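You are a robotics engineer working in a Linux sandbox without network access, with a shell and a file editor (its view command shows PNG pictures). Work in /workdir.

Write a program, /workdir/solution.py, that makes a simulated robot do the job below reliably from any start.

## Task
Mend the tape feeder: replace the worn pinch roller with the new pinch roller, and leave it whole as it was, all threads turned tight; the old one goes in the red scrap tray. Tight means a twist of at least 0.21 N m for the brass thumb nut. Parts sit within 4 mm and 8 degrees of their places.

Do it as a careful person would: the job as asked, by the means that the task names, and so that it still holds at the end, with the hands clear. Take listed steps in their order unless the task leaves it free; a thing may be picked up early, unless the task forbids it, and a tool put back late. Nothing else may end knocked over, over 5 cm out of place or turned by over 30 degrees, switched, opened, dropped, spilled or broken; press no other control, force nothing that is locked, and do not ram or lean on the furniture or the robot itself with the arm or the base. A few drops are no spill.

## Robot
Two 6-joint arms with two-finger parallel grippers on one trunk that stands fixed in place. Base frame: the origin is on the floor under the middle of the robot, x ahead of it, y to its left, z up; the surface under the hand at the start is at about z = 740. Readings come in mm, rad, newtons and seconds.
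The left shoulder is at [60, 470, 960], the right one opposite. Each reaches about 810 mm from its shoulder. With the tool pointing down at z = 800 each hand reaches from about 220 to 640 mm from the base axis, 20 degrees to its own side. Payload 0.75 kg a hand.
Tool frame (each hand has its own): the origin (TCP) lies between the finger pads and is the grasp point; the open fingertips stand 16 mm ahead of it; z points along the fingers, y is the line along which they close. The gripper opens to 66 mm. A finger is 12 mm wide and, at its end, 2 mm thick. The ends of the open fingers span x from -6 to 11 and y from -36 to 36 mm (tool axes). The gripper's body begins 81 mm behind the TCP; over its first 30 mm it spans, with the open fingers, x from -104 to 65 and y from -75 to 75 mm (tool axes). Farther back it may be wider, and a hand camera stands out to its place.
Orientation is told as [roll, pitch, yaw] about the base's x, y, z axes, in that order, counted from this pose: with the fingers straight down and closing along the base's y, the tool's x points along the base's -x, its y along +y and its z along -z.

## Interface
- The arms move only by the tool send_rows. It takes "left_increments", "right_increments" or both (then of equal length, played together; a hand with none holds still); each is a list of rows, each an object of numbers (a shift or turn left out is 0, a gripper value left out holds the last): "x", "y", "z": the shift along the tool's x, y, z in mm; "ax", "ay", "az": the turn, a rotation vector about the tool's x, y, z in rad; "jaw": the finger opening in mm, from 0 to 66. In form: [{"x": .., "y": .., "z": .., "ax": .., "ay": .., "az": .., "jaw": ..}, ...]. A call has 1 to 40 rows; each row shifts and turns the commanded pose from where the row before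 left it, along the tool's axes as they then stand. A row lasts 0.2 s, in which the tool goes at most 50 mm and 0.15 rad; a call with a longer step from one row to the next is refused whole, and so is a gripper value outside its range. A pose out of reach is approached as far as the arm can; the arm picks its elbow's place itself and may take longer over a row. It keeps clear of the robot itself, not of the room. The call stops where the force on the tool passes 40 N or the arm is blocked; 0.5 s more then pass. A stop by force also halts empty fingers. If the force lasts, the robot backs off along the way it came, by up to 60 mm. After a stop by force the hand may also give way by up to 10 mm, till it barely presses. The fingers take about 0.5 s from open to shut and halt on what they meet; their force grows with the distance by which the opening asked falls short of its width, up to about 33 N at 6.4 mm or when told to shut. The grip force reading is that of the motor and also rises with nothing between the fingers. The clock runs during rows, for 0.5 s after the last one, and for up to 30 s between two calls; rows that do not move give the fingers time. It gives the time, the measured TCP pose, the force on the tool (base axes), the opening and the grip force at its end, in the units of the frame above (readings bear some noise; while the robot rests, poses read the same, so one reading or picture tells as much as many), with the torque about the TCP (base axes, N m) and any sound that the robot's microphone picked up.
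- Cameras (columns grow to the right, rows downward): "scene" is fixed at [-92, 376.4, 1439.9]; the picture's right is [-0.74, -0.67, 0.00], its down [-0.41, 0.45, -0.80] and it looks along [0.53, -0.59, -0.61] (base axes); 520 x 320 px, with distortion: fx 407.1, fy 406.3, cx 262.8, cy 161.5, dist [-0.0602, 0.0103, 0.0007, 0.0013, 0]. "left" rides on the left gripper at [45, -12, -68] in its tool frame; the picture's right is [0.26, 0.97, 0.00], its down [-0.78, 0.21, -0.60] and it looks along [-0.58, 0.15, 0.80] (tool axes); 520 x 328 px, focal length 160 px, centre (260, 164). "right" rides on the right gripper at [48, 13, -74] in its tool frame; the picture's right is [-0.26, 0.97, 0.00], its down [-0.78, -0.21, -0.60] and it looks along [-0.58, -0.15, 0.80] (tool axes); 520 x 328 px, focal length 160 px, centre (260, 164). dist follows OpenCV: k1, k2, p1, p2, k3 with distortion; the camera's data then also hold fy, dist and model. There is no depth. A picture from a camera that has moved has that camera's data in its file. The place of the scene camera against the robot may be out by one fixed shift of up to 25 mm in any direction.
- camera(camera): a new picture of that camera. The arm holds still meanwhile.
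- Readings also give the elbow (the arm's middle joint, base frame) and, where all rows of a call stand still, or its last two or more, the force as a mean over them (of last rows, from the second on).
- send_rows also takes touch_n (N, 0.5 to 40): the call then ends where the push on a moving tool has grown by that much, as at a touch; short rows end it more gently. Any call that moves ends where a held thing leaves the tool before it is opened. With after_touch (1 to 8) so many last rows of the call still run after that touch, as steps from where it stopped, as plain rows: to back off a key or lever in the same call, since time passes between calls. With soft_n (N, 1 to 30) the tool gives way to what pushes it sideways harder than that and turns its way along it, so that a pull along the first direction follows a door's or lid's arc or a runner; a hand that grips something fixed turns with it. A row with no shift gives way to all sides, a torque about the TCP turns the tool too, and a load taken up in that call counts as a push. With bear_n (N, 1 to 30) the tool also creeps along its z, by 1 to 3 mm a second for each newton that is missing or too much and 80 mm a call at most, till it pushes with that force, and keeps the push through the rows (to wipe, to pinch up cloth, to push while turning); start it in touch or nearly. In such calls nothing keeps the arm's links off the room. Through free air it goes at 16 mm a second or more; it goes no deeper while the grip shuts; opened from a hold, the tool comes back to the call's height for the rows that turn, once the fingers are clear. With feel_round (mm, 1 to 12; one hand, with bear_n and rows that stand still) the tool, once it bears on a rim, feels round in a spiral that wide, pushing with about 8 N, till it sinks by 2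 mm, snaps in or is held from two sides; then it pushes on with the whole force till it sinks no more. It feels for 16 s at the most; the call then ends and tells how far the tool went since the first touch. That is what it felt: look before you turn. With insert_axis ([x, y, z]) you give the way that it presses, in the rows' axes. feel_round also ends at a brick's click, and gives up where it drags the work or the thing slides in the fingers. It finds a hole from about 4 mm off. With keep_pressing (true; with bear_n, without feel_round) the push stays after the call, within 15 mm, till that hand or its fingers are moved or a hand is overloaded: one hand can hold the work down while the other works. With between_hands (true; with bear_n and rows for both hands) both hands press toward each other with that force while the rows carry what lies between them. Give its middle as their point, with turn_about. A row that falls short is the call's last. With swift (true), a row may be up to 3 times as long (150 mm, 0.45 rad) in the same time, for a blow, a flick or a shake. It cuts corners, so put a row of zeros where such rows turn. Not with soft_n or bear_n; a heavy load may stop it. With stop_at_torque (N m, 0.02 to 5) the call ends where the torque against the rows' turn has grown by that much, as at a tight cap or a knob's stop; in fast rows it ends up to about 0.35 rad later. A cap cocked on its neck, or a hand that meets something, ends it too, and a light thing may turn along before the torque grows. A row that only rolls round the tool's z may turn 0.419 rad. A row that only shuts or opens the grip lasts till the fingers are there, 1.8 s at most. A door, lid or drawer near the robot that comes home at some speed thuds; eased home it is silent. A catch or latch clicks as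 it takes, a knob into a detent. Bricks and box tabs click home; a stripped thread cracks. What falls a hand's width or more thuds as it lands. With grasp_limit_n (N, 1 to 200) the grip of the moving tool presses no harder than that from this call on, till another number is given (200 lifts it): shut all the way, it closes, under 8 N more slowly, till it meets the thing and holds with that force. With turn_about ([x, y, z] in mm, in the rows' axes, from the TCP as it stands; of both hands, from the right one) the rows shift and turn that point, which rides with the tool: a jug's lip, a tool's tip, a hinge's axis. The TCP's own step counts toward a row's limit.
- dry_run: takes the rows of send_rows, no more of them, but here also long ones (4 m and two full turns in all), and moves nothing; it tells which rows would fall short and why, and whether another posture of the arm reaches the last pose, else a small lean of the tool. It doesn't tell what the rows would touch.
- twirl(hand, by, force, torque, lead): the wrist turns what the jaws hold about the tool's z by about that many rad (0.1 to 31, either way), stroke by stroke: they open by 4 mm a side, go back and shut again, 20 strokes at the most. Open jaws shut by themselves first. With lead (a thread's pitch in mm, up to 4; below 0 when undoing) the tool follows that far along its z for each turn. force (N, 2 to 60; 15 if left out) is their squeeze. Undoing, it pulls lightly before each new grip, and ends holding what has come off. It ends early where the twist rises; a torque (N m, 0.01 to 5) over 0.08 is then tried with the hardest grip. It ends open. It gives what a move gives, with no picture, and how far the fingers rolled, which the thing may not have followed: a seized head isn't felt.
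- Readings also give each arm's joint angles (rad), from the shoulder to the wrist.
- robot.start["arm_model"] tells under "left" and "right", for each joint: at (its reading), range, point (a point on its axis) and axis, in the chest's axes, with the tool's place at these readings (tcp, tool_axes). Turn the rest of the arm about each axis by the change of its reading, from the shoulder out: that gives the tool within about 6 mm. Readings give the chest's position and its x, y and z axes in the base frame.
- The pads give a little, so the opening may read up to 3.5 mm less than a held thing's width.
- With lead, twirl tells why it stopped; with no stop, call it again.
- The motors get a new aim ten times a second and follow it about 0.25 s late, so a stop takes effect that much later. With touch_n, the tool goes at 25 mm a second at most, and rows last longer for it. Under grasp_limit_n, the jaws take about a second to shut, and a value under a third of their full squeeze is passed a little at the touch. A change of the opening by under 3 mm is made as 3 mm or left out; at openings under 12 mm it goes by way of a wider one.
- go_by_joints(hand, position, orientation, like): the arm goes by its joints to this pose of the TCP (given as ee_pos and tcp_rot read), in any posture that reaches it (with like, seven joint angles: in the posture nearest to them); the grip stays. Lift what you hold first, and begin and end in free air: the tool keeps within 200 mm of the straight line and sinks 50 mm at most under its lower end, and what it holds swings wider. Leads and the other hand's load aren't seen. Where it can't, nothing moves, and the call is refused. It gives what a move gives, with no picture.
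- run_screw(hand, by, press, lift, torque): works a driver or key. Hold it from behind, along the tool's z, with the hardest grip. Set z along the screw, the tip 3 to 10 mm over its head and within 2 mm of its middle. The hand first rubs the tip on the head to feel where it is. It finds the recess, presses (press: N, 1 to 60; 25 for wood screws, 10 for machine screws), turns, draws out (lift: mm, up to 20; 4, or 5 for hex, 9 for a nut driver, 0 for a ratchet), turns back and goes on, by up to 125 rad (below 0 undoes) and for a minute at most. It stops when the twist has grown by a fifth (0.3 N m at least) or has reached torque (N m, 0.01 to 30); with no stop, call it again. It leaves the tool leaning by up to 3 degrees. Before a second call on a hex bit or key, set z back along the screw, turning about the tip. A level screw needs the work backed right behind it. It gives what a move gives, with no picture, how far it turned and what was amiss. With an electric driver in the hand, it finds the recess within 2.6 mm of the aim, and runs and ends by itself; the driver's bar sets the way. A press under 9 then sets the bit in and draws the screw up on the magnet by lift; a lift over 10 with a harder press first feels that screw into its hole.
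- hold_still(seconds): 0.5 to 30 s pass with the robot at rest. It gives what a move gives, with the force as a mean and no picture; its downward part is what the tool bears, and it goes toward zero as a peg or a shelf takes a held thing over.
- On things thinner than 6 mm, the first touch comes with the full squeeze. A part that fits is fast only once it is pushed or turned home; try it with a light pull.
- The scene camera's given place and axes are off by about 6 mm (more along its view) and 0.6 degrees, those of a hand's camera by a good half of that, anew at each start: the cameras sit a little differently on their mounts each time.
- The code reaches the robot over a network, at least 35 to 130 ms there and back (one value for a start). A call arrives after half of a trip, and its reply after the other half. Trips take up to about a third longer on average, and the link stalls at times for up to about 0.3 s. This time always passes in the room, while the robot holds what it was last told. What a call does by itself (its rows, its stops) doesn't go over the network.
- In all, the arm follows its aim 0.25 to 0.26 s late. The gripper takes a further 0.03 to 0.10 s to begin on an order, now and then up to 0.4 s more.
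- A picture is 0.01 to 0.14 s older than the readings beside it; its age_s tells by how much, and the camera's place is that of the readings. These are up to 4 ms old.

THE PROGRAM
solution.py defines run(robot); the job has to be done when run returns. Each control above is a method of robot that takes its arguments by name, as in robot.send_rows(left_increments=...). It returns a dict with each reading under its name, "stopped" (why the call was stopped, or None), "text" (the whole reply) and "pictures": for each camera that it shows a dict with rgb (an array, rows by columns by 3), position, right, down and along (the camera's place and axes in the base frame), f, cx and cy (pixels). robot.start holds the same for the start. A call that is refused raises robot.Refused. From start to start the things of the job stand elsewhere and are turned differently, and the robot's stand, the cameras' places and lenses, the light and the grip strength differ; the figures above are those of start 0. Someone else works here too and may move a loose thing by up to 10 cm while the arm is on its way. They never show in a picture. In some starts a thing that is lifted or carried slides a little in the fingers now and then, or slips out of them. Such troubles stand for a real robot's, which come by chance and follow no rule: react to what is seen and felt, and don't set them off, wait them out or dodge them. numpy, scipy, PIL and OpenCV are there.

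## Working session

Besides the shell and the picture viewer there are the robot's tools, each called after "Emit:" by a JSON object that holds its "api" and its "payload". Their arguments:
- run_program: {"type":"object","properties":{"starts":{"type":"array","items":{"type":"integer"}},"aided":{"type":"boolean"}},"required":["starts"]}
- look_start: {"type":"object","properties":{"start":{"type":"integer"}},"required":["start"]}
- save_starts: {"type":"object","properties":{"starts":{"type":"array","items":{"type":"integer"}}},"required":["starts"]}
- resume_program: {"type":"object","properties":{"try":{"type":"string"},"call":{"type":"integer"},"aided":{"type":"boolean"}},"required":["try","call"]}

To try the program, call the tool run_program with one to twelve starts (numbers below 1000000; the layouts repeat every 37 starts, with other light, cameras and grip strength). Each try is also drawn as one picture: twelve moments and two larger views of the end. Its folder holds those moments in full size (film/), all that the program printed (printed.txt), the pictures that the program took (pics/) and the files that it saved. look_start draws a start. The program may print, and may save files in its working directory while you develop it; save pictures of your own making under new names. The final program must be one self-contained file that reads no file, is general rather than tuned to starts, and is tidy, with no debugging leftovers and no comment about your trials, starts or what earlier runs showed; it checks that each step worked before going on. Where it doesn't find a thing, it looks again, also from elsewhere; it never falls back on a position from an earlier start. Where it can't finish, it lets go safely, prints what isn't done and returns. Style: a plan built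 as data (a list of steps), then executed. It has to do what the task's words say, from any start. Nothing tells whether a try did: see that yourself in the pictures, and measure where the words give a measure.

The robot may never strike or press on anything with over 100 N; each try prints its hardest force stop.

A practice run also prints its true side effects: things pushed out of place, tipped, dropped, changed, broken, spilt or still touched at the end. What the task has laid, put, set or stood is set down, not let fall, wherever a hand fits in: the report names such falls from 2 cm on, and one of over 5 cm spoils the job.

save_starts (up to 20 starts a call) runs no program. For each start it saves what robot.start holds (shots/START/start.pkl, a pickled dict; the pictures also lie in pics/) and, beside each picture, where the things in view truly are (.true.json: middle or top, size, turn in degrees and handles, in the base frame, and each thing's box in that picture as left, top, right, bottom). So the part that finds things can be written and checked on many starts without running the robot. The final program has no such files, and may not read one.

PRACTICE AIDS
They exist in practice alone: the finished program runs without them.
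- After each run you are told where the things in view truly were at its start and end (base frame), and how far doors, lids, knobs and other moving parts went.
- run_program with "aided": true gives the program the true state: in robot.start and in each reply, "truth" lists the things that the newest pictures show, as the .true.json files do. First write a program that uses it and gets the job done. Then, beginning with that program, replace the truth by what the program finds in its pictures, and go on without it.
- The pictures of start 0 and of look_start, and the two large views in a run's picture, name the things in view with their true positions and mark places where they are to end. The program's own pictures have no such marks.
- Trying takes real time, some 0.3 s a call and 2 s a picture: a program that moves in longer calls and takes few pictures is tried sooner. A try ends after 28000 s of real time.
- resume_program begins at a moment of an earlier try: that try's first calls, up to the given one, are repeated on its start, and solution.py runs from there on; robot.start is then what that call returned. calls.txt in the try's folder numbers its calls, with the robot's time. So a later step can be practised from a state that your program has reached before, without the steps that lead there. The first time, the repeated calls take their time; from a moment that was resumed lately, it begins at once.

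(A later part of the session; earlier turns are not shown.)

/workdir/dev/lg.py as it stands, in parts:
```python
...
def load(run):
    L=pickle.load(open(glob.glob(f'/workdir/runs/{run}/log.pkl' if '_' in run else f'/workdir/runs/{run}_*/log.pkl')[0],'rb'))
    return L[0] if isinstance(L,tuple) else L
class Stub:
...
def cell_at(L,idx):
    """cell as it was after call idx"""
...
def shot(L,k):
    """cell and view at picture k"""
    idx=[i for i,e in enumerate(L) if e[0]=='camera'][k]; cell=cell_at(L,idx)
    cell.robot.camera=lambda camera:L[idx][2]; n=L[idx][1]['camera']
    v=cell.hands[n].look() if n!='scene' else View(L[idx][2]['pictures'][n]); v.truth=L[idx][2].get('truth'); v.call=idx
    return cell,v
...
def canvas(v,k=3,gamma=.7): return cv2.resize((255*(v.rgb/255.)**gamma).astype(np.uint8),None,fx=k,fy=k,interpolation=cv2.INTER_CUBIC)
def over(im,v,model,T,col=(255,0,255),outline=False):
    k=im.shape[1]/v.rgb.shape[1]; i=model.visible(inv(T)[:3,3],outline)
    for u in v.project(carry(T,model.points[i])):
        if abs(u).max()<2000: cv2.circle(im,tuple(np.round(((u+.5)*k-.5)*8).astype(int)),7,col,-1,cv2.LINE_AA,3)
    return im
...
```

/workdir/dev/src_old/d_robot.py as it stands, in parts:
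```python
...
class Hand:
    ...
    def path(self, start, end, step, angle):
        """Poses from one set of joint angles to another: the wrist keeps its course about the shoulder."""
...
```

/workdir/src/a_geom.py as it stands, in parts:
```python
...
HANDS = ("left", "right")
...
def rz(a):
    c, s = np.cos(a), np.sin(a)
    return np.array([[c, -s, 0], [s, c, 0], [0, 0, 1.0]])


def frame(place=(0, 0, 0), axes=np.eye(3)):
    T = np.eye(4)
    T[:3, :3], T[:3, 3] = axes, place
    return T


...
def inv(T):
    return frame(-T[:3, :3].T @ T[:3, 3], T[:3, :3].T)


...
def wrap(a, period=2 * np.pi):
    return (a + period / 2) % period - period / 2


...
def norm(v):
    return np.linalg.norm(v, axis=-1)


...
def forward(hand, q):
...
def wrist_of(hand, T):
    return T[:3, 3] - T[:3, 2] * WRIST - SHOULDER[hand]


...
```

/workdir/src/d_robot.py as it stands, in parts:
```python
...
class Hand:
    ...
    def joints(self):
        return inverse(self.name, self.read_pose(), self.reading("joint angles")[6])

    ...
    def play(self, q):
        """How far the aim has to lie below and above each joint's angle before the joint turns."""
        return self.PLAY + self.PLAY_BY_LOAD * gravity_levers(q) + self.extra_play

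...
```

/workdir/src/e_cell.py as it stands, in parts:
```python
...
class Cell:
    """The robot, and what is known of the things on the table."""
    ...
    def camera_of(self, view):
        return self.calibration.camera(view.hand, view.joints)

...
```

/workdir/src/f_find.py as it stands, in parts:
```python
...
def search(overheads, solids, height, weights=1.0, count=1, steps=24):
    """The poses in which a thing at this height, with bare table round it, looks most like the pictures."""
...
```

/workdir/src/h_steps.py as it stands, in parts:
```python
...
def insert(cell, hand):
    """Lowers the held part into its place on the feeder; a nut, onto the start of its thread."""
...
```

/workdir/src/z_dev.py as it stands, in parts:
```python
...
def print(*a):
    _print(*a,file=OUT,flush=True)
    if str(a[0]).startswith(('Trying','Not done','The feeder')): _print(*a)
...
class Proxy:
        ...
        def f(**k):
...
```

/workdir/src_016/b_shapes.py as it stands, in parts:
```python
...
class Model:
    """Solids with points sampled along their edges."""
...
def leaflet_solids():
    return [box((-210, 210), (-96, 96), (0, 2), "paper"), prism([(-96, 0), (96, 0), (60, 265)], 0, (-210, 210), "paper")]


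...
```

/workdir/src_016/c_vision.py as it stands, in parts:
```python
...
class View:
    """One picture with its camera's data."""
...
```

```bash
cd /workdir; cat > dev/sum.py <<'E'
from lg import *
import re,os
def summ(d,detail=True):
    txt=open(d+'/out.txt').read(); L,M=pickle.load(open(d+'/log.pkl','rb')); marks=sorted((v[0],k) for k,v in M.items())
    step=lambda i:[k for n,k in marks if n<=i][-1].split()[0]
    tight=re.findall(r'TIGHT (\S+) lean (\S+)',txt)
    n=0; ns=[]
    for l in txt.split('\n'):
        if l.startswith('      nudge'): n+=1
        elif l.startswith('  settle'): ns.append(n); n=0
    num=lambda s:np.array(s.split(),float)
    take=np.array([num(m) for m in re.findall(r'  take . t \S+ inF \[.*?\] miss \[(.*?)\]',txt)]).reshape(-1,3); back=np.array([num(m) for m in re.findall(r'  back . t \S+ inF \[.*?\] miss \[(.*?)\]',txt)]).reshape(-1,3)
    ok='mended' in txt[-200:]
    print(os.path.basename(d),'OK' if ok else 'FAIL','tight',' '.join('%s/%s'%t for t in tight),'nudges mean %.1f max %d'%(np.mean(ns or [0]),max(ns or [0])),*(('take z %.1f..%.1f'%(take[:,2].min(),take[:,2].max()),'back z %.1f..%.1f xy %.1f'%(back[:,2].min(),back[:,2].max(),norm(back[:,:2]).max())) if len(back) else ()))
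    last={}; ev=[]
    for i,e in enumerate(L):
        for t in e[2].get('truth') or []:
            if 'centre' in t and not re.search('pinch|bridge|brass|drive',t['name']):
                k=t['name']; v=np.r_[t['centre'],t['yaw']]
                if k in last and (norm(v[:3]-last[k][1][:3])>2.5 or abs(wrap(v[3]-last[k][1][3],360))>2.5): ev.append('%s[%s:%d-%d] %.0fmm %.0f°'%(k.split()[-1],step(i),last[k][2],i,norm(v[:3]-last[k][1][:3]),wrap(v[3]-last[k][1][3],360))); last[k]=(i,v,i)
                else: last[k]=(*last.get(k,(i,v))[:2],i)
        for s in re.findall(r'(?i)^.*(?:sound|thud|crack|click).*$',e[2].get('text',''),re.M): ev.append('%d %s'%(i,s[:60]))
    if ev: print('    moved',' | '.join(ev[:12]))
    for k,l in enumerate(txt.split('\n')):
        if l.startswith(('Trying','Traceback')): print('    %d %s'%(k+1,l[7:130]))
if __name__=='__main__':
    for a in sys.argv[1:]:
        for d in sorted(glob.glob('/workdir/runs/%s*'%a),key=lambda d:int(d.split('start')[1])):
            if '_' not in a or d.endswith(a): summ(d)
E
cd dev; python3 sum.py 019; cd ../runs; grep -n -B14 "^Trying" 019_start0/out.txt | cut -c1-250; grep -n -B22 "^Trying" 019_start10/out.txt | cut -c1-200
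```

```text
019_start0 OK tight 0.42/0.00 0.45/0.06 nudges mean 1.9 max 10 take z -2.8..2.3 back z -6.6..8.0 xy 1.9
    moved frame[3:180-181] 5mm 4° | leaflet[4:295-296] 6mm 1°
    261 to take off the second thumb nut: the torque grew by the amount asked.
019_start10 OK tight 0.40/0.00 0.42/0.36 nudges mean 1.6 max 17 take z -3.7..2.2 back z -2.1..7.1 xy 3.0
    720 to lay the new roller in the feeder: the right hand is held up.
247-  [pic 35 call 173 right]
248-     truth [369.0, -23.0, 794.0] -175.0 [('new pinch', [-203.7, -125.7, 18.0], 80.0, 0), ('pressure ', [0.0, 0.0, 86.0], -175.0, 0), ('brass thu', [-69.3, -1.0, 105.0], 137.0, 0), ('brass thu', [-53.3, 125.1, 6.0], 117.0, 0), ('worn pinc', [0.0, 
249-     fit 21 share 0.71 [-0.3 -0.3 -0.3] [0.1 0.1 0.1]
250-     fit 2 share 0.90 [-0.1 -0.3 -0.8] [-0.3 -0.7 -0. ]
251-     seen thumb nut [-0.1 -0.3  1. ] True
252-  back r t 261.9 inF [ 69.   -1.3 115.2] miss [-0.3 -0.8 -2.9] [-0.5  0.2  0.5] lag [  0 -14  -5   3  -4   7] q6 2.86 F [-7.7, -8.8, -0.7] [0.08, -0.01, 0.01] jaw 40.3 0.0
253-      nudge r t 263.0 inF [ 69.6  -0.9 117.2] miss [ 0.2 -0.4 -1. ] [-0.2  0.  -0.1] lag [ -3 -58   6   3  -8   3] q6 2.87 F [7.9, 10.7, -0.7] [-0.1, 0.07, 0.03] jaw 40.3 0.1
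254-  settle r t 263.0 inF [ 69.6  -0.9 117.2] miss [ 0.2 -0.4 -1. ] [-0.2  0.  -0.1] lag [ -3 -58   6   3  -8   3] q6 2.87 F [7.9, 10.7, -0.7] [-0.1, 0.07, 0.03] jaw 40.3 0.1
255-  take r t 265.2 inF [ 69.5  -0.3 116.6] miss [ 0.1  0.2 -1.5] [-0.1 -0.  -0.1] lag [ 0 -6  6 -1 -9 -1] q6 2.87 F [5.1, 4.7, 10.9] [-0.16, 0.4, 0.0] jaw 26.3 33.7
256-  turn 2.87>-2.87 h 2.74 twist -0.08 r t 268.9 inF [ 69.4  -0.3 114.9] miss [0. 0. 0.] [0. 0. 0.] lag [ 0 -4 -2 -2  0 -9] q6 -2.86 F [-3.3, -4.3, 4.3] [0.04, 0.14, -0.07] jaw 26.3 32.6
257-      nudge r t 270.9 inF [ 69.9  -0.1 122.3] miss [0.4 0.5 3.3] [ 0.2 -0.1  0. ] lag [ -2 -53 -10  -1   0  -5] q6 -2.87 F [6.4, 7.3, -2.9] [-0.11, 0.03, 0.01] jaw 40.3 0.1
258-      nudge r t 271.7 inF [ 69.3  -0.4 119.3] miss [-0.1  0.2  0.3] [ 0.2 -0.1  0.3] lag [ 0 -4 -2 -1 -1  5] q6 -2.88 F [1.8, 2.5, 2.6] [-0.1, 0.13, -0.01] jaw 40.3 0.0
259-  settle r t 271.7 inF [ 69.3  -0.4 119.3] miss [-0.1  0.2  0.3] [ 0.2 -0.1  0.3] lag [ 0 -4 -2 -1 -1  5] q6 -2.88 F [1.8, 2.5, 2.6] [-0.1, 0.13, -0.01] jaw 40.3 0.0
260-  [call 181 send_rows] stopped in row 15 (right hand): the torque grew by the amount asked; the commanded pose is now the measured one ['stopped in row 15 (right hand): the torque grew by the amount asked; the commanded pose is now the measured o
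261:Trying to take off the second thumb nut: the torque grew by the amount asked.
698-  settle r t 741.1 inF [  5.3   0.1 115.3] miss [ 0.1  0.2 -0.3] [ 0.  -0.1  0.3] lag [ -3 -57  -8   3  -8  -9] q6 0.02 F [4.1, 6.8, -5.0] [-0.18, 0.12, -0.02] jaw 35.4 32.8
699-  [pic 86 call 514 right]
700-     truth [460.0, -77.0, 794.0] -141.0 [('new pinch', [-2.2, 0.5, 104.0], -141.0, 27), ('pressure ', [277.7, 239.6, 11.0], -90.0, 0), ('brass thu', [31.1, 130.5, 6.0], -54.0, 0), ('brass thu', [1
701-     fit 12 share 0.61 [0.  0.1 0.1] [ 0.2 -0.1 -0. ]
702-     fit 2 share 0.74 [-0.   0.   0.2] [ 0. -0. -0.]
703-     grip True [ 6.2 -0.1 10.9] z axis [-0.1   0.01 -0.99]
704-      nudge r t 742.2 inF [  4.7   0.8 103.8] miss [-0.7  0.4 -7.2] [-0.2  0.2  0.4] lag [ 3 -8 -5  0  0  8] q6 0.03 F [0.4, 0.2, 0.2] [-0.05, 0.15, 0.01] jaw 35.4 33.0
705-      nudge r t 743.1 inF [  4.1   0.1 108.1] miss [-0.7 -0.5 -2.9] [-0.3  0.3  0.2] lag [ -4 -62 -12   1   1   5] q6 0.03 F [-1.0, -0.4, -6.9] [0.17, -0.15, 0.0] jaw 35.4 32.7
706-      nudge r t 743.9 inF [  4.4  -0.4 110. ] miss [-0.2 -0.7 -1. ] [-0.2  0.2  0. ] lag [ -3 -61  -1   3 -12  -3] q6 0.03 F [3.0, 2.9, -5.0] [-0.09, 0.05, -0.02] jaw 35.4 33.0
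707-      nudge r t 744.7 inF [  5.2   0.5 110.7] miss [-0.2  0.5 -0.2] [-0.  -0.1  0.3] lag [  2 -60  -2   4  -8  -2] q6 0.03 F [7.8, 6.6, -4.2] [-0.11, 0.14, -0.04] jaw 35.4 33.0
708-      nudge r t 745.5 inF [  5.4   0.1 114.1] miss [0.3 0.3 3.2] [ 0.2 -0.3  0.3] lag [ -4 -52 -11   4   6   0] q6 0.03 F [11.3, 11.9, -3.7] [-0.18, 0.09, -0.01] jaw 35.4 32.8
709-      nudge r t 746.4 inF [  3.    0.  104.7] miss [-1.6 -1.3 -6.2] [-0.4  0.7 -0.1] lag [  4  -8 -16  -1   3   4] q6 0.03 F [-8.2, -7.5, -1.6] [-0.05, -0.07, 0.04] jaw 35.4 32.8
710-      nudge r t 747.3 inF [  3.9   4.5 109.3] miss [-3.7  2.7 -1.7] [-0.2  0.3  0.6] lag [  3 -61 -14  -1  -5  -2] q6 0.03 F [0.7, 0.5, -6.6] [-0.06, 0.07, -0.02] jaw 35.4 33.3
711-      nudge r t 748.1 inF [  7.8  -0.8 114. ] miss [2.7 1.2 3.1] [ 0.6 -0.6  0.2] lag [ -1 -55  -6  -1   1   1] q6 0.03 F [10.8, 10.3, -2.7] [-0.17, 0.1, -0.01] jaw 35.4 33.2
712-      nudge r t 749.0 inF [  2.6   2.7 106.2] miss [-3.6  0.5 -4.7] [-0.4  0.5  0.2] lag [ 4 -5 -9 -2  5  3] q6 0.03 F [1.8, 1.5, 1.1] [-0.09, 0.05, 0.04] jaw 35.4 33.2
713-      nudge r t 749.9 inF [  3.8  -0.4 109. ] miss [-0.7 -1.1 -2. ] [-0.2  0.3  0.2] lag [ -2 -59 -17  -3   3  -1] q6 0.03 F [-0.7, -0.2, -6.5] [0.06, -0.1, 0.0] jaw 35.4 32.8
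714-      nudge r t 750.7 inF [  5.2   0.9 111.7] miss [-0.4  0.8  0.8] [-0.  -0.   0.3] lag [  5 -59 -11  -1 -10   6] q6 0.03 F [0.0, -1.4, -5.9] [-0.16, 0.04, 0.01] jaw 35.4 32.8
715-      nudge r t 751.5 inF [  6.7   0.8 112.5] miss [0.7 1.7 1.5] [ 0.4 -0.3  0.2] lag [ -3 -57  -1   0  -4   7] q6 0.03 F [10.5, 11.8, -3.8] [-0.14, 0.08, 0.03] jaw 35.4 32.5
716-      nudge r t 752.4 inF [  4.2  -0.5 108. ] miss [-0.3 -0.9 -3. ] [-0.2  0.2  0. ] lag [-2 -6 -5 -1  5 -3] q6 0.03 F [0.8, 1.1, 0.3] [0.03, -0.02, 0.0] jaw 35.4 32.7
717-      nudge r t 753.3 inF [  3.8   2.2 109.2] miss [-2.3  0.9 -1.8] [-0.4  0.1  0.5] lag [  1 -61 -14   4   1   0] q6 0.03 F [-0.2, -0.4, -6.6] [0.13, -0.11, -0.03] jaw 35.4 33.5
718-      nudge r t 754.1 inF [  5.8   1.3 112.1] miss [-0.3  1.5  1.2] [ 0.3 -0.  -0.1] lag [ -3 -58  -6   1  -6   4] q6 0.03 F [6.0, 5.6, -5.2] [-0.12, 0.14, 0.0] jaw 35.4 32.3
719-      nudge r t 755.0 inF [  5.   -0.4 109. ] miss [ 0.3 -0.3 -2. ] [-0.2  0.  -0.1] lag [-3 -9 -1  2 -3 -7] q6 0.03 F [1.1, 2.3, 0.4] [-0.07, 0.09, -0.03] jaw 35.4 33.3
720:Trying to lay the new roller in the feeder: the right hand is held up.
```

```bash
cd /workdir/dev; cat > t9.py <<'E'
from lg import *
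run,a,b,hand=sys.argv[1],int(sys.argv[2]),int(sys.argv[3]),sys.argv[4]
L=load(run); np.set_printoptions(precision=0); q0=None
for i in range(a,b):
    if L[i][0]=='camera': continue
    c=cell_at(L,i); h=c.hands[hand]; aim=h.aim if L[i][0]=='go_by_joints' else L[i][3]['aim'][hand]; q=h.joints(); q0=q if q0 is None else q0
    print(i,L[i][0][:4],'t %.1f'%c.state['t'],'w %.0f'%norm(wrist_of(hand,forward(hand,q))),'q',(q-q0)*1000,'aim',(aim-q0)*1000,'xp',L[i][3]['play'][hand][:,[1,2,4]].ravel()*1000)
print(h.play(q)*1000-h.extra_play*1000)
E
python3 t9.py 019_start10 512 531 right; python3 t9.py 019_start0 168 182 right
```

```text
512 go_b t 740.2 w 559 q [0. 0. 0. 0. 0. 0.] aim [  2. -61. -13.   4.   2.  -1.] xp [-3.  1. -5.  8. -3. -1.]
513 go_b t 741.1 w 559 q [ -1.  -6.  -0.   2.  -4. -11.] aim [ -5. -63.  -8.   5. -12. -20.] xp [-5.  1. -5.  8. -3. -1.]
515 go_b t 742.2 w 558 q [ -1.  10.   8.   3. -22. -10.] aim [  2.   2.   4.   3. -22.  -2.] xp [-5.  1. -4.  8. -3. -1.]
516 go_b t 743.1 w 558 q [ -1.   4.   4.   0. -10.  -6.] aim [ -5. -58.  -8.   1.  -9.  -0.] xp [-5.  1. -2.  6. -4. -1.]
517 go_b t 743.9 w 558 q [-2.  2.  3.  0. -8. -5.] aim [ -5. -60.   2.   3. -20.  -8.] xp [-7.  1. -2.  6. -4. -2.]
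518 go_b t 744.7 w 558 q [  0.  -0.   5.  -1. -14.  -6.] aim [  2. -61.   3.   3. -22.  -8.] xp [-8.  1. -4.  6. -4. -2.]
519 go_b t 745.5 w 558 q [ -1.  -9.   9.   0. -16.  -8.] aim [ -5. -61.  -2.   4. -10.  -8.] xp [-9.  1. -4.  6. -3. -2.]
520 go_b t 746.4 w 558 q [ -2.   8.   9.   4. -12.  -3.] aim [ 2.  0. -7.  3. -9.  1.] xp [-7.  1. -4.  6. -3. -1.]
521 go_b t 747.3 w 558 q [  6.   2.   5.   2. -10.  -6.] aim [  9. -59.  -9.   2. -15.  -8.] xp [-7. -0. -4.  4. -3. -1.]
522 go_b t 748.1 w 558 q [ -4.  -5.   4.   2. -22.  -9.] aim [ -5. -60.  -3.   1. -21.  -8.] xp [-8. -0. -4.  4. -3. -1.]
523 go_b t 749.0 w 557 q [  3.   3.  13.   2. -14.  -2.] aim [ 7. -2.  3.  0. -9.  0.] xp [-6. -0. -2.  4. -3. -1.]
524 go_b t 749.9 w 558 q [ -2.   1.   8.   3. -11.  -8.] aim [ -4. -58.  -8.  -0.  -8.  -8.] xp [-6. -0. -2.  2. -5. -1.]
525 go_b t 750.7 w 558 q [ 0. -0.  1.  0. -9. -7.] aim [  5. -59. -10.  -1. -19.  -0.] xp [-7. -1. -2.  2. -5. -1.]
526 go_b t 751.5 w 558 q [ -1.  -2.   2.   2. -17.  -6.] aim [ -4. -59.   1.   2. -20.   1.] xp [-7.  0. -3.  2. -5. -1.]
527 go_b t 752.4 w 558 q [ -2.   3.   8.   0. -14.  -5.] aim [-4. -3.  2. -0. -9. -7.] xp [-7.  0. -1.  2. -4. -1.]
528 go_b t 753.3 w 558 q [  3.   2.   6.  -2. -10.  -8.] aim [  5. -59.  -8.   2.  -8.  -7.] xp [-7.  0. -1.  1. -5. -1.]
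529 go_b t 754.1 w 558 q [ -0.  -2.   3.   4. -13.  -2.] aim [ -4. -60.  -3.   5. -19.   2.] xp [-8. -0. -1.  1. -5. -2.]
530 go_b t 755.0 w 558 q [ -1.   4.   3.  -2. -11.  -1.] aim [  -4.  -97. -105.   -0.  127.   -8.] xp [-7. -0. -1.  1. -5. -2.]
[[ -3. -51. -14.  -3.  -5.  -5.]
 [  3.  -5.   1.   3.   5.   5.]]
168 send t 255.6 w 582 q [0. 0. 0. 0. 0. 0.] aim [ -0.  -6.   0.  -0.  -4. -12.] xp [-2. -4.  1. -1.  1.  1.]
169 send t 256.7 w 582 q [ 0. -2.  2.  0. -0. -5.] aim [  0. -31.  -8.  -0.   1.  -0.] xp [-2. -4.  1. -1.  1.  1.]
170 go_b t 257.5 w 582 q [ -0.  -5.  -8.  -1.   8. -11.] aim [ -0. -58. -25.  -3.  14. -17.] xp [-2. -4.  1. -1.  1.  1.]
171 go_b t 258.4 w 582 q [  0.  -0.  -8.  -3.  10. -14.] aim [  -0.   -9.  -15.   -2.    9. 5729.] xp [-1. -4.  1. -1.  1.  1.]
172 send t 261.9 w 583 q [   0.    5.  -10.   -4.   13. 5722.] aim [  -0.   -9.  -15.   -2.    9. 5729.] xp [-1. -4.  1. -2.  1.  1.]
174 go_b t 263.0 w 582 q [  -0.   -0.   -7.   -3.    8. 5731.] aim [   0.  -32.  -14.   -3.    8. 5731.] xp [-1. -4.  1. -2.  1.  1.]
175 send t 264.2 w 582 q [  -0.   -0.   -6.   -1.    5. 5731.] aim [   0.  -32.  -14.   -3.    8. 5731.] xp [-2. -4. -1. -2.  2.  1.]
176 send t 265.2 w 582 q [   0.   -1.   -4.   -3.    3. 5732.] aim [   0.   -6.    2.   -3.   -6. 5731.] xp [-2. -4. -1. -2.  2.  1.]
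177 send t 268.9 w 581 q [ 0. -2.  4. -1. -6.  0.] aim [ 0. -6.  2. -3. -6. -9.] xp [-2. -4. -1. -2.  2.  1.]
178 send t 270.0 w 582 q [ 0. -2.  3. -1. -5. -2.] aim [  0. -34.  -3.  -1.  -6.  -1.] xp [-2. -4. -1. -2.  2.  1.]
179 go_b t 270.9 w 583 q [ -0.  -6. -12.  -1.  13. -12.] aim [ -3. -60. -22.  -1.  13. -17.] xp [-2. -4. -1. -2.  2.  1.]
180 go_b t 271.7 w 582 q [ -0.  -8.   0.  -0.   2. -16.] aim [   0.  -12.   -2.   -1.    1. 5729.] xp [-1. -2. -1. -2.  2. -1.]
181 send t 275.6 w 581 q [ -29.   -0.   13.  -29.   22. 5450.] aim [   0.  -12.   -2.   -1.    1. 5729.] xp [-1. -2.  1. -1.  0. -1.]
[[ -3. -53. -14.  -3.  -5.  -5.]
 [  3.  -5.   1.   3.   5.   5.]]
```

```bash
cd /workdir/dev; cat > t10.py <<'E'
from lg import *
for run,hand in (('019_start10','right'),('019_start0','right'),('019_start0','left')):
    L=load(run); c=Cell(Stub(L)); Q=[];R=[]
    for e in L:
        if 'left_ee_pos' in e[2]: c.state=e[2]; Q.append(c.hands[hand].joints()); R.append(np.delete(e[2][hand+'_joint angles'],2))
    Q=np.unique(np.array(Q).round(5),axis=0); R=np.unique(np.array(R),axis=0)
    for name,A in (('pose',Q),('read',R)):
        ps=np.linspace(0.0012,0.004,60000); out=[]
        for j in range(6):
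            s=abs(np.exp(2j*np.pi*np.unique(A[:,j].round(4))[:,None]/ps).mean(0)); out.append('%.4f:%.2f'%(ps[s.argmax()]*1000,s.max()))
        print(run,hand,name,len(A),out)
E
python3 t10.py
```

```text
019_start10 right pose 939 ['3.8553:0.12', '3.9107:0.09', '3.9876:0.08', '1.4917:0.10', '3.3389:0.10', '3.8859:0.10']
019_start10 right read 912 ['2.3417:0.59', '2.3419:0.56', '2.3415:0.55', '2.3420:0.54', '2.3418:0.57', '2.3416:0.53']
019_start0 right pose 578 ['3.9269:0.19', '3.4618:0.11', '3.7410:0.13', '2.2927:0.12', '2.3512:0.10', '2.1827:0.14']
019_start0 right read 543 ['2.3418:0.55', '2.3414:0.55', '1.7453:0.53', '2.3544:0.55', '1.7453:0.56', '2.3417:0.52']
019_start0 left pose 212 ['2.2126:0.20', '1.8596:0.19', '3.1716:0.20', '1.2019:0.25', '1.2372:0.19', '2.1710:0.24']
019_start0 left read 135 ['2.3421:0.48', '2.3418:0.54', '1.7455:0.53', '2.3412:0.63', '1.7454:0.53', '2.3419:0.66']
```

```bash
cd /workdir/dev; cat > t11.py <<'E'
from lg import *
def data(run):
    L=load(run); c=Cell(Stub(L)); D=[]; prev=L[0][2]
    for i,e in enumerate(L[1:],1):
        if e[0]=='go_by_joints':
            n=e[1]['hand']; h=c.hands[n]; c.state=prev; q0=h.joints(); c.state=e[2]; q=h.joints(); aim=np.delete(e[1]['like'],2)
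            D.append((n,i,q0,q,aim,norm(wrist_of(n,forward(n,q))),e[3]['play'][n],bool(e[3]['held'][n]),e[3]['aim'][n]))
        if 'left_ee_pos' in e[2]: prev=e[2]
    return c,D
if __name__=='__main__':
  np.set_printoptions(precision=1)
  for run in [os.path.basename(d) for a in sys.argv[1:] for os in [__import__('os')] for d in sorted(glob.glob('/workdir/runs/%s*'%a))]:
    c,D=data(run)
    for n in HANDS:
        h=c.hands[n]; out=[]
        for j in range(6):
            for s in (0,1):
                r=[(d[4][j]-d[3][j]-h.play(d[3])[s,j])*1000 for d in D if d[0]==n and (d[3][j]-d[2][j])*(2*s-1)>0.002 and (d[4][j]-d[3][j]-h.play(d[3])[:,j].mean())*(2*s-1)>-1 and d[5]<575]
                out.append('%4.1f±%3.1f(%d)'%(np.median(r),1.48*np.median(abs(r-np.median(r))),len(r)) if len(r)>3 else '-')
        print(run[4:],n[0],' | '.join(a+' '+b for a,b in zip(out[::2],out[1::2])))
E
python3 t11.py 019; python3 - <<'E'
import sys; sys.path.insert(0,'/workdir/dev')
from t11 import *
c,D=data('019_start10'); np.set_printoptions(precision=0)
for d in [d for d in D if d[0]=='right' and d[1]<520][-32:]: print(d[1],'w %.0f'%d[5],'moved',(d[3]-d[2])*1000,'lag',(d[4]-d[3])*1000,'xp j1',d[6][:,0]*1000,'j3',d[6][:,2]*1000)
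E
```

```text
start0 l - - | - -1.3±2.5(11) |  2.1±4.1(12) -2.6±4.5(7) | - - |  2.6±2.9(10) -0.3±5.6(10) |  5.3±5.7(5) -
start0 r - -1.6±1.3(6) | -0.6±3.5(7) -1.8±0.9(19) |  1.0±3.1(24) -2.0±3.2(14) |  1.9±4.0(10) -3.0±1.0(6) |  2.3±3.8(22) -2.9±4.0(26) |  2.7±2.8(11) -4.3±3.1(14)
start10 l - - | - - | - - | - - | - -0.6±2.2(5) | - -
start10 r  1.0±1.2(9) -0.9±1.4(16) | -3.1±6.0(22) -1.7±2.3(37) |  0.4±2.7(41) -3.3±4.8(22) |  2.9±1.6(17) -2.3±2.5(12) |  1.5±4.2(33) -2.5±2.2(47) |  3.1±3.6(28) -2.5±4.3(23)
433 w 563 moved [ 0. -0. -3.  0.  3.  0.] lag [  3. -54. -13.  -2.   1.   0.] xp j1 [ 0. -0.] j3 [-2. -0.]
446 w 368 moved [-0. -1. -6.  0.  4. -3.] lag [ -1. -32.  -9.  -0.   0.  -1.] xp j1 [ 0. -0.] j3 [-2. -0.]
452 w 570 moved [ -1.   7.  13.   2. -22.  -8.] lag [-3. -2. -9.  0.  4. -1.] xp j1 [ 0. -0.] j3 [-2. -0.]
466 w 586 moved [ 0. -5.  3. -0. -0.  0.] lag [  3. -53. -17.  -0.   8.   4.] xp j1 [ 0. -0.] j3 [-2. -2.]
478 w 538 moved [ 0. -1. -1.  0.  3. -0.] lag [  0. -46. -13.  -1.   1.  -1.] xp j1 [ 0. -0.] j3 [-2. -2.]
484 w 585 moved [ -1.  -1.   8.   6. -14.  -3.] lag [ 4.  3. -7.  2. -3. -6.] xp j1 [ 0. -0.] j3 [-2. -2.]
485 w 586 moved [ 1.  3. -7. -3.  5.  6.] lag [  4.   3. -15.   6.  -5. -10.] xp j1 [0. 0.] j3 [-2. -4.]
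486 w 586 moved [-1. -1.  4.  5. -4. -4.] lag [  6.   6.  -6.   3.  -4. -10.] xp j1 [0. 1.] j3 [-1. -4.]
487 w 586 moved [ 0.  3. -6. -1.  4. -1.] lag [  6.   5. -13.   1.  -9. -11.] xp j1 [0. 2.] j3 [-1. -6.]
488 w 586 moved [-0.  1. -2. -1.  2. -1.] lag [  7.   6.  -0.   2. -13. -11.] xp j1 [0. 2.] j3 [-0. -6.]
489 w 586 moved [-1. -1.  3.  6. -2. -2.] lag [  9.   8.  -1.  -2. -13.  -4.] xp j1 [0. 3.] j3 [-0. -4.]
490 w 586 moved [ 0.  1. -2. -3.  1.  3.] lag [ 10.   7.   2.  -3. -16.  -7.] xp j1 [0. 4.] j3 [-0. -3.]
491 w 586 moved [ 1. -1.  2. -3. -2.  2.] lag [ 10.   9.   1.  -0. -17. -15.] xp j1 [0. 5.] j3 [-0. -2.]
492 w 586 moved [ 0.  1. -1. -0.  0.  0.] lag [ 10.   8.   3.   3. -19. -17.] xp j1 [0. 6.] j3 [-0. -1.]
493 w 586 moved [0. 0. 0. 0. 0. 0.] lag [ 11.   8.   4.   4. -21. -19.] xp j1 [0. 6.] j3 [-0. -0.]
494 w 586 moved [0. 0. 0. 0. 0. 0.] lag [ 12.   8.   5.   5. -21. -21.] xp j1 [0. 7.] j3 [-0.  1.]
495 w 586 moved [-0. -3.  7.  2. -6. -1.] lag [ 12.  11.  -1.   3. -15. -20.] xp j1 [0. 8.] j3 [-0.  2.]
496 w 587 moved [  0.   7. -16.  -0.  12.  -4.] lag [ 13.   4.  -2.   1. -17. -16.] xp j1 [0. 8.] j3 [-0.  0.]
497 w 586 moved [  1.  -5.  11.  -0. -10.   0.] lag [ 13. -21.   3.   1. -17.  -7.] xp j1 [0. 9.] j3 [2. 0.]
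498 w 585 moved [ 1. -4.  9. -2. -8.  0.] lag [13. 13. -5.  3. -9. -8.] xp j1 [0. 9.] j3 [2. 1.]
504 w 597 moved [-0.  1. -9.  0. 10.  0.] lag [ -1. -62.  -6.   6.  -6.   1.] xp j1 [ 0. 10.] j3 [ 2. -1.]
508 w 559 moved [-11.  -2.  -6.  -3.  -8.   6.] lag [ -2. -63.  -8.  -0. -11.  -0.] xp j1 [ 0. 10.] j3 [ 2. -1.]
509 w 558 moved [ 10. -10.  12.   4.  -4.  -4.] lag [  4. -55.  -7.   0.  11.  -6.] xp j1 [ 1. 10.] j3 [ 3. -1.]
510 w 558 moved [-6. -1. -1. -7. 11. -4.] lag [ -5. -24. -17.   2.   1.  -1.] xp j1 [1. 8.] j3 [ 3. -3.]
511 w 559 moved [ -2.  16.  -5.   1. -14.  -0.] lag [ -3. -10. -13.   5.  -4.   7.] xp j1 [-0.  8.] j3 [ 1. -3.]
512 w 559 moved [ 1. -9. -1.  1. 11. 10.] lag [  2. -61. -13.   4.   2.  -1.] xp j1 [-0.  8.] j3 [ 1. -3.]
513 w 559 moved [ -1.  -6.  -0.   2.  -4. -11.] lag [ -3. -57.  -8.   3.  -8.  -9.] xp j1 [-0.  8.] j3 [ 1. -3.]
515 w 558 moved [  1.  16.   8.   1. -18.   1.] lag [ 3. -8. -5.  0. -0.  8.] xp j1 [-0.  8.] j3 [ 1. -3.]
516 w 558 moved [-0. -6. -4. -2. 12.  4.] lag [ -4. -62. -12.   1.   1.   5.] xp j1 [-0.  8.] j3 [ 1. -4.]
517 w 558 moved [-1. -3. -1. -0.  2.  1.] lag [ -3. -61.  -1.   3. -12.  -3.] xp j1 [-0.  8.] j3 [ 1. -4.]
518 w 558 moved [ 2. -2.  2. -1. -6. -2.] lag [  2. -60.  -2.   4.  -8.  -2.] xp j1 [-0.  8.] j3 [ 1. -4.]
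519 w 558 moved [-1. -8.  4.  1. -2. -1.] lag [ -4. -52. -11.   4.   6.  -0.] xp j1 [-0.  8.] j3 [ 1. -3.]
```

```bash
cd /workdir/dev; cat > t12.py <<'E'
from t11 import *
import os
A=[]
for run in [os.path.basename(d) for a in sys.argv[1:] for d in sorted(glob.glob('/workdir/runs/%s*'%a))]:
    c,D=data(run)
    for d in D:
        if run=='019_start10' and 484<=d[1]<=498: continue
        A.append((run,d,c.hands[d[0]].play(d[3])))
for name,sel in (('w<540',lambda d:d[5]<540),('540-575',lambda d:540<=d[5]<575),('>575',lambda d:d[5]>=575)):
    out=[]
    for j in range(6):
        for s in (0,1):
            r=np.array([(d[4][j]-d[3][j]-p[s,j])*1000 for _,d,p in A if sel(d) and (d[4][j]-d[2][j]-p[s,j])*(2*s-1)>0.001 and abs(d[4]-d[8]).max()>0])
            out.append('%4.1f±%3.1f(%d)'%(np.median(r),1.48*np.median(abs(r-np.median(r))),len(r)) if len(r)>3 else '-')
    print(name,' | '.join(a+' '+b for a,b in zip(out[::2],out[1::2])))
E
python3 t12.py 019; sed -n '/STEP lay the new/,/lift /p' ../runs/019_start10/out.txt | grep -v truth | cut -c1-190 | head -32
```

```text
w<540 -0.2±1.2(13) -0.2±1.3(12) | -1.1±1.3(14) -1.5±1.8(31) | -0.2±1.8(25) -0.7±3.3(18) |  1.2±2.7(13) -0.6±3.3(14) |  0.8±4.5(28) -1.6±2.4(27) |  0.9±3.0(14) -2.8±3.3(16)
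540-575 -0.3±0.7(11)  0.3±0.9(8) | -7.7±2.6(23) -3.0±2.2(11) |  0.1±3.3(13) -2.6±2.9(11) |  3.1±3.5(5) -0.4±2.7(9) | -0.3±4.0(23) -3.1±1.9(10) |  1.0±4.2(6)  0.5±2.3(12)
>575 -0.0±1.2(35)  0.4±1.1(34) | -2.3±3.4(70) -0.1±3.3(60) | -0.5±7.3(75)  0.1±6.3(55) | -0.7±2.9(47) -1.0±2.6(36) | -1.1±5.9(61) -1.5±6.2(65) |  1.4±2.2(37)  0.1±2.8(34)
  STEP lay the new roller in the feeder
  WAY new pinch roller right lean 28 direct
  travel r t 710.0 inF [ 45.8 202.3  84.3] miss [-1.1 -0.  -1.2] [-0.  -0.1  0.1] lag [ 1 -3 -8  1  2 -2] q6 0.58 F [1.1, 3.3, 2.7] [-0.17, 0.09, 0.06] jaw 53.4 0.1
  [pic 82 call 480 right]
     fit 2 share 0.77 [ 1.7 -0.6  0. ] [ 0.  -0.9  4.9]
  [pic 83 call 482 right]
     fit 2 share 0.81 [0.4 0.  0. ] [0.  0.7 0.6]
  settle r t 712.5 inF [ 48.2 199.4  30. ] miss [ 0.2 -1.1 -0.6] [-0.4 -0.   0.1] lag [ -2  -9 -12   5  -8  -5] q6 0.43 F [-8.6, -13.4, 2.5] [-0.18, 0.1, 0.04] jaw 53.4 0.0
      nudge r t 713.3 inF [ 49.2 199.3  28.9] miss [ 1.  -0.5  3.4] [ 0.1 -0.1 -0.2] lag [ 4  3 -7  2 -3 -6] q6 0.43 F [4.8, 2.2, 13.8] [-0.75, 0.2, 0.09] jaw 53.4 0.0
      nudge r t 714.2 inF [ 49.3 199.5  29. ] miss [ 1.  -0.3  3.5] [-0.1  0.  -0.3] lag [  4   3 -15   6  -5 -10] q6 0.43 F [-3.6, -11.1, 9.4] [-0.48, 0.13, -0.01] jaw 53.6 1.1
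      nudge r t 715.0 inF [ 49.5 199.3  28.9] miss [ 1.2 -0.3  3.4] [ 0.1  0.1 -0.3] lag [  6   6  -6   3  -4 -10] q6 0.43 F [2.9, -2.5, 14.6] [-0.68, 0.16, -0.1] jaw 53.6 0.5
      nudge r t 715.8 inF [ 49.6 199.6  28.9] miss [ 1.1 -0.   3.4] [ 0.1  0.1 -0.2] lag [  6   5 -13   1  -9 -11] q6 0.43 F [2.0, -4.6, 17.2] [-0.94, 0.25, -0.07] jaw 53.9 1.9
      nudge r t 716.6 inF [ 49.5 199.6  28.9] miss [ 1.1 -0.1  3.4] [ 0.   0.  -0.1] lag [  7   6   0   2 -13 -11] q6 0.43 F [-2.1, -9.0, 14.9] [-0.73, 0.14, -0.07] jaw 53.9 0.8
      nudge r t 717.5 inF [ 49.5 199.5  29. ] miss [ 1.1 -0.1  3.5] [ 0.2  0.2 -0.1] lag [  9   8  -1  -2 -13  -4] q6 0.42 F [-1.0, -6.3, 15.5] [-0.7, 0.09, -0.05] jaw 53.9 1.3
      nudge r t 718.3 inF [ 49.6 199.3  28.8] miss [ 1.3 -0.2  3.3] [ 0.1  0.2 -0.2] lag [ 10   7   2  -3 -16  -7] q6 0.43 F [-6.4, -14.0, 15.2] [-0.57, 0.16, -0.06] jaw 53.4 0.0
      nudge r t 719.1 inF [ 49.5 199.4  28.9] miss [ 1.2 -0.2  3.4] [ 0.   0.  -0.2] lag [ 10   9   1   0 -17 -15] q6 0.43 F [-7.0, -16.1, 15.6] [-0.44, 0.03, -0.21] jaw 53.4 0.4
      nudge r t 719.9 inF [ 49.6 199.5  28.9] miss [ 1.2 -0.1  3.4] [ 0.   0.  -0.2] lag [ 10   8   3   3 -19 -17] q6 0.43 F [-2.4, -10.4, 18.1] [-0.84, 0.2, -0.05] jaw 53.9 1.2
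      nudge r t 720.7 inF [ 49.6 199.5  28.9] miss [ 1.2 -0.1  3.4] [ 0.   0.  -0.2] lag [ 11   8   4   4 -21 -19] q6 0.43 F [1.5, -5.8, 18.0] [-0.95, 0.25, -0.01] jaw 53.9 1.4
      nudge r t 721.5 inF [ 49.6 199.5  28.9] miss [ 1.2 -0.1  3.4] [ 0.   0.  -0.2] lag [ 12   8   5   5 -21 -21] q6 0.43 F [1.8, -6.0, 18.5] [-1.05, 0.26, -0.05] jaw 53.6 1.1
      nudge r t 722.4 inF [ 49.5 199.4  28.9] miss [ 1.2 -0.2  3.4] [ 0.1  0.  -0.3] lag [ 12  11  -1   3 -15 -20] q6 0.43 F [2.4, -5.0, 17.9] [-1.06, 0.3, -0.01] jaw 53.9 1.1
      nudge r t 723.2 inF [ 49.9 200.2  29.1] miss [1.  0.6 3.6] [0.1 0.  0.1] lag [ 13   4  -2   1 -17 -16] q6 0.42 F [-11.2, -22.3, 12.5] [-0.35, 0.04, -0.13] jaw 53.9 2.0
      nudge r t 724.0 inF [ 49.7 200.1  29. ] miss [0.9 0.5 3.5] [ 0.2 -0.1 -0.1] lag [ 13 -21   3   1 -17  -7] q6 0.43 F [6.7, 2.9, 9.4] [-0.71, 0.16, 0.04] jaw 53.9 1.3
      nudge r t 724.9 inF [ 49.9 199.9  29. ] miss [1.1 0.4 3.5] [ 0.3 -0.3 -0.2] lag [13 13 -5  3 -9 -8] q6 0.43 F [2.7, -3.5, 19.7] [-1.03, 0.26, 0.01] jaw 53.9 0.8
  settle r t 724.9 inF [ 49.9 199.9  29. ] miss [1.1 0.4 3.5] [ 0.3 -0.3 -0.2] lag [13 13 -5  3 -9 -8] q6 0.43 F [2.7, -3.5, 19.7] [-1.03, 0.26, 0.01] jaw 53.9 0.8
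  lift True r t 729.0 inF [ 47.6 201.4  30.5] miss [0. 0. 0.] [0. 0. 0.] lag [ -3 -63 -11   8  -1  -1] q6 0.42 F [4.8, 6.5, -6.3] [-0.04, -0.07, 0.02] jaw 35.4 33.2
```

```bash
cd /workdir/dev; grep -v "truth\|nudge\|step" ../runs/019_start0/out.txt | sed -n '/STEP take off the pressure/,/STEP put the worn/p' | cut -c1-170; grep "MAP" ../runs/019_start0/out.txt | cut -c1-400;  python3 - <<'E'
from lg import *
L=load('019_start0')
for i in range(280,300):
    t=[t for t in L[i][2].get('truth') or [] if t['name']=='leaflet' and 'centre' in t]
    print(i,L[i][0][:6],L[i][2].get('right_ee_pos'),L[i][2].get('left_ee_pos'),t and (t[0]['centre'],t[0]['yaw'],t[0].get('size')))
E
```

```text
  STEP take off the pressure bridge
  WAY pressure bridge right lean 0 direct
  travel r t 405.9 inF [-21.    0.6 160.1] miss [-1.1  0.4  0.1] [ 0.1 -0.  -0.2] lag [  2  -5 -14   0   3  -1] q6 0.81 F [-6.4, -10.5, -2.1] [0.13, -0.06, -0.01] jaw 45.
  [pic 55 call 277 right]
     fit 19 share 0.69 [-0.6 -0.4 -0. ] [-0.8  0.2  0. ]
  [pic 56 call 279 right]
     fit 19 share 0.69 [-0.3 -0.2 -0.5] [-0.6  0.3 -0.1]
  settle r t 409.1 inF [-19.7   0.1 106.2] miss [0.3 0.1 1.2] [ 0.2 -0.1  0. ] lag [ 1 -5 -2  0 -1  1] q6 0.81 F [1.7, 1.1, 2.1] [-0.09, 0.1, -0.02] jaw 45.4 0.1
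  settle r t 411.5 inF [-19.8   0.2  99.7] miss [ 0.1  0.2 -0.3] [ 0.  -0.1  0.1] lag [  3 -50 -10  -1   2   0] q6 0.81 F [0.9, 1.3, -5.4] [0.04, -0.09, -0.03] jaw 45.4 0
  lift True r t 419.8 inF [-20.4  -0.2 125.6] miss [0. 0. 0.] [0. 0. 0.] lag [  3 -52 -15  -2   3  -1] q6 0.81 F [0.2, -1.4, -6.2] [0.15, 0.0, -0.04] jaw 27.4 33.8
  [pic 57 call 293 right]
     fit 5 share 0.78 [ 0.5  0.2 -0.2] [-0.1 -0.2  0.5]
     grip True [-20.4   0.2   8.1] z axis [ 0.  0. -1.]
  travel r t 426.7 inF [  26.4 -511.3  155.4] miss [ 0.2 -0.4 -2.8] [ 0.1  0.7 -0.1] lag [ -2 -16   6   2  -9  -5] q6 -0.16 F [3.1, 0.6, 0.4] [-0.03, 0.16, -0.01] jaw 27.
  [pic 58 call 297 right]
     bare True (490, -525, 757, 0)
  [pic 59 call 299 right]
     fit 5 share 0.87 [-0.1 -0.1 -0.2] [ 1.6 -0.  -0.1]
     grip True [-20.3   0.1   8.3] z axis [ 0.   -0.03 -1.  ]
  lower r t 434.0 inF [  26.5 -511.    23.1] miss [ 0.1 -0.4  5.8] [-0.1 -0.1 -0. ] lag [ 3  4 -8  3 -6  2] q6 -0.12 F [-4.8, -0.1, 7.4] [0.06, 0.25, -0.06] jaw 27.4 33.2
  [pic 60 call 308 right]
     fit 5 share 0.95 [ 0.1 -0.7  0.2] [-1.2 -0.1  0. ]
==== MARK 5 call 308 t 436.8
  STEP put the worn roller in the scrap tray
  MAP {'first nut': (300, -33, 843, 5), 'second nut': (439, -22, 843, 5), 'bridge': (370, -28, 832, 5), 'worn roller': (370, -28, 806, 5), 'new roller': (564, 112, 758, 90), 'tray': (376, -276, 740, 0), 'rest': (480, 144, 740, 90), 'leaflet': (624, -204, 740, -93), 'frame': (370, -28, 740, 5)}
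  MAP {'first nut': (432, -148, 746, 0), 'second nut': (444, -14, 846, 8), 'bridge': (374, -23, 832, 8), 'worn roller': (374, -23, 806, 8), 'new roller': (568, 112, 758, 82), 'tray': (376, -272, 740, 0), 'rest': (480, 144, 740, 90), 'leaflet': (624, -204, 740, -93), 'frame': (374, -23, 740, 8)}
280 send_r [349.3, -14.4, 851.4] [288.4, 423.8, 1063.3] ([620.0, -196.0, 873.0], -92.0, [420.0, 193.0, 265.0])
281 go_by_ [349.1, -15.0, 849.0] [288.4, 423.8, 1063.3] ([620.0, -196.0, 873.0], -92.0, [420.0, 193.0, 265.0])
282 go_by_ [349.1, -14.7, 844.1] [288.4, 423.8, 1063.3] ([620.0, -196.0, 873.0], -92.0, [420.0, 193.0, 265.0])
283 go_by_ [348.5, -15.8, 840.7] [288.4, 423.8, 1063.3] ([620.0, -196.0, 873.0], -92.0, [420.0, 193.0, 265.0])
284 go_by_ [349.0, -14.9, 842.5] [288.4, 423.8, 1063.3] ([620.0, -196.0, 873.0], -92.0, [420.0, 193.0, 265.0])
285 send_r [348.9, -14.8, 842.7] [288.4, 423.8, 1063.3] ([620.0, -196.0, 873.0], -92.0, [420.0, 193.0, 265.0])
286 send_r [349.0, -14.8, 845.5] [288.4, 423.8, 1063.3] ([620.0, -196.0, 873.0], -92.0, [420.0, 193.0, 265.0])
287 send_r [348.5, -15.7, 847.5] [288.4, 423.8, 1063.4] ([620.0, -196.0, 873.0], -92.0, [420.0, 193.0, 265.0])
288 send_r [348.4, -16.0, 851.6] [288.4, 423.8, 1063.4] ([620.0, -196.0, 873.0], -92.0, [420.0, 193.0, 265.0])
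289 send_r [348.5, -15.5, 853.9] [288.4, 423.8, 1063.4] ([620.0, -196.0, 873.0], -92.0, [420.0, 193.0, 265.0])
290 send_r [348.3, -15.9, 858.2] [288.4, 423.8, 1063.4] ([620.0, -196.0, 873.0], -92.0, [420.0, 193.0, 265.0])
291 send_r [348.0, -16.2, 862.7] [288.4, 423.8, 1063.4] ([620.0, -196.0, 873.0], -92.0, [420.0, 193.0, 265.0])
292 send_r [348.3, -15.4, 868.3] [288.4, 423.8, 1063.4] ([620.0, -196.0, 873.0], -92.0, [420.0, 193.0, 265.0])
293 camera None None ([620.0, -196.0, 873.0], -92.0, [420.0, 193.0, 265.0])
294 send_r [347.7, -16.0, 898.9] [288.4, 423.8, 1063.4] ([620.0, -196.0, 873.0], -92.0, [420.0, 193.0, 265.0])
295 go_by_ [347.5, -15.7, 900.4] [288.4, 423.8, 1063.4] ([620.0, -196.0, 873.0], -92.0, [420.0, 193.0, 265.0])
296 send_r [476.9, -518.5, 897.6] [288.4, 423.8, 1063.4] ([626.0, -198.0, 873.0], -91.0, [420.0, 193.0, 265.0])
297 camera None None ([626.0, -198.0, 873.0], -91.0, [420.0, 193.0, 265.0])
298 send_r [476.7, -518.8, 814.3] [288.4, 423.8, 1063.4] ([626.0, -198.0, 873.0], -91.0, [420.0, 193.0, 265.0])
299 camera None None ([626.0, -198.0, 873.0], -91.0, [420.0, 193.0, 265.0])
```

```bash
cd /workdir/dev; python3 - <<'E'
from lg import *
L=load('019_start0'); c,v=shot(L,58); a=canvas(v,2); over(a,v,c.leaflet.model,inv(c.camera_of(v))@c.leaflet.pose)
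s=View(L[0][2]['pictures']['scene']); b=canvas(s,2); over(b,s,Model(leaflet_solids(),5),inv(s.given)@frame((620,-196,740),rz(np.radians(-92))))
cv2.imwrite('/workdir/v/a.png',np.vstack([a,b])[...,::-1])
E
```

```text
(no output)
```

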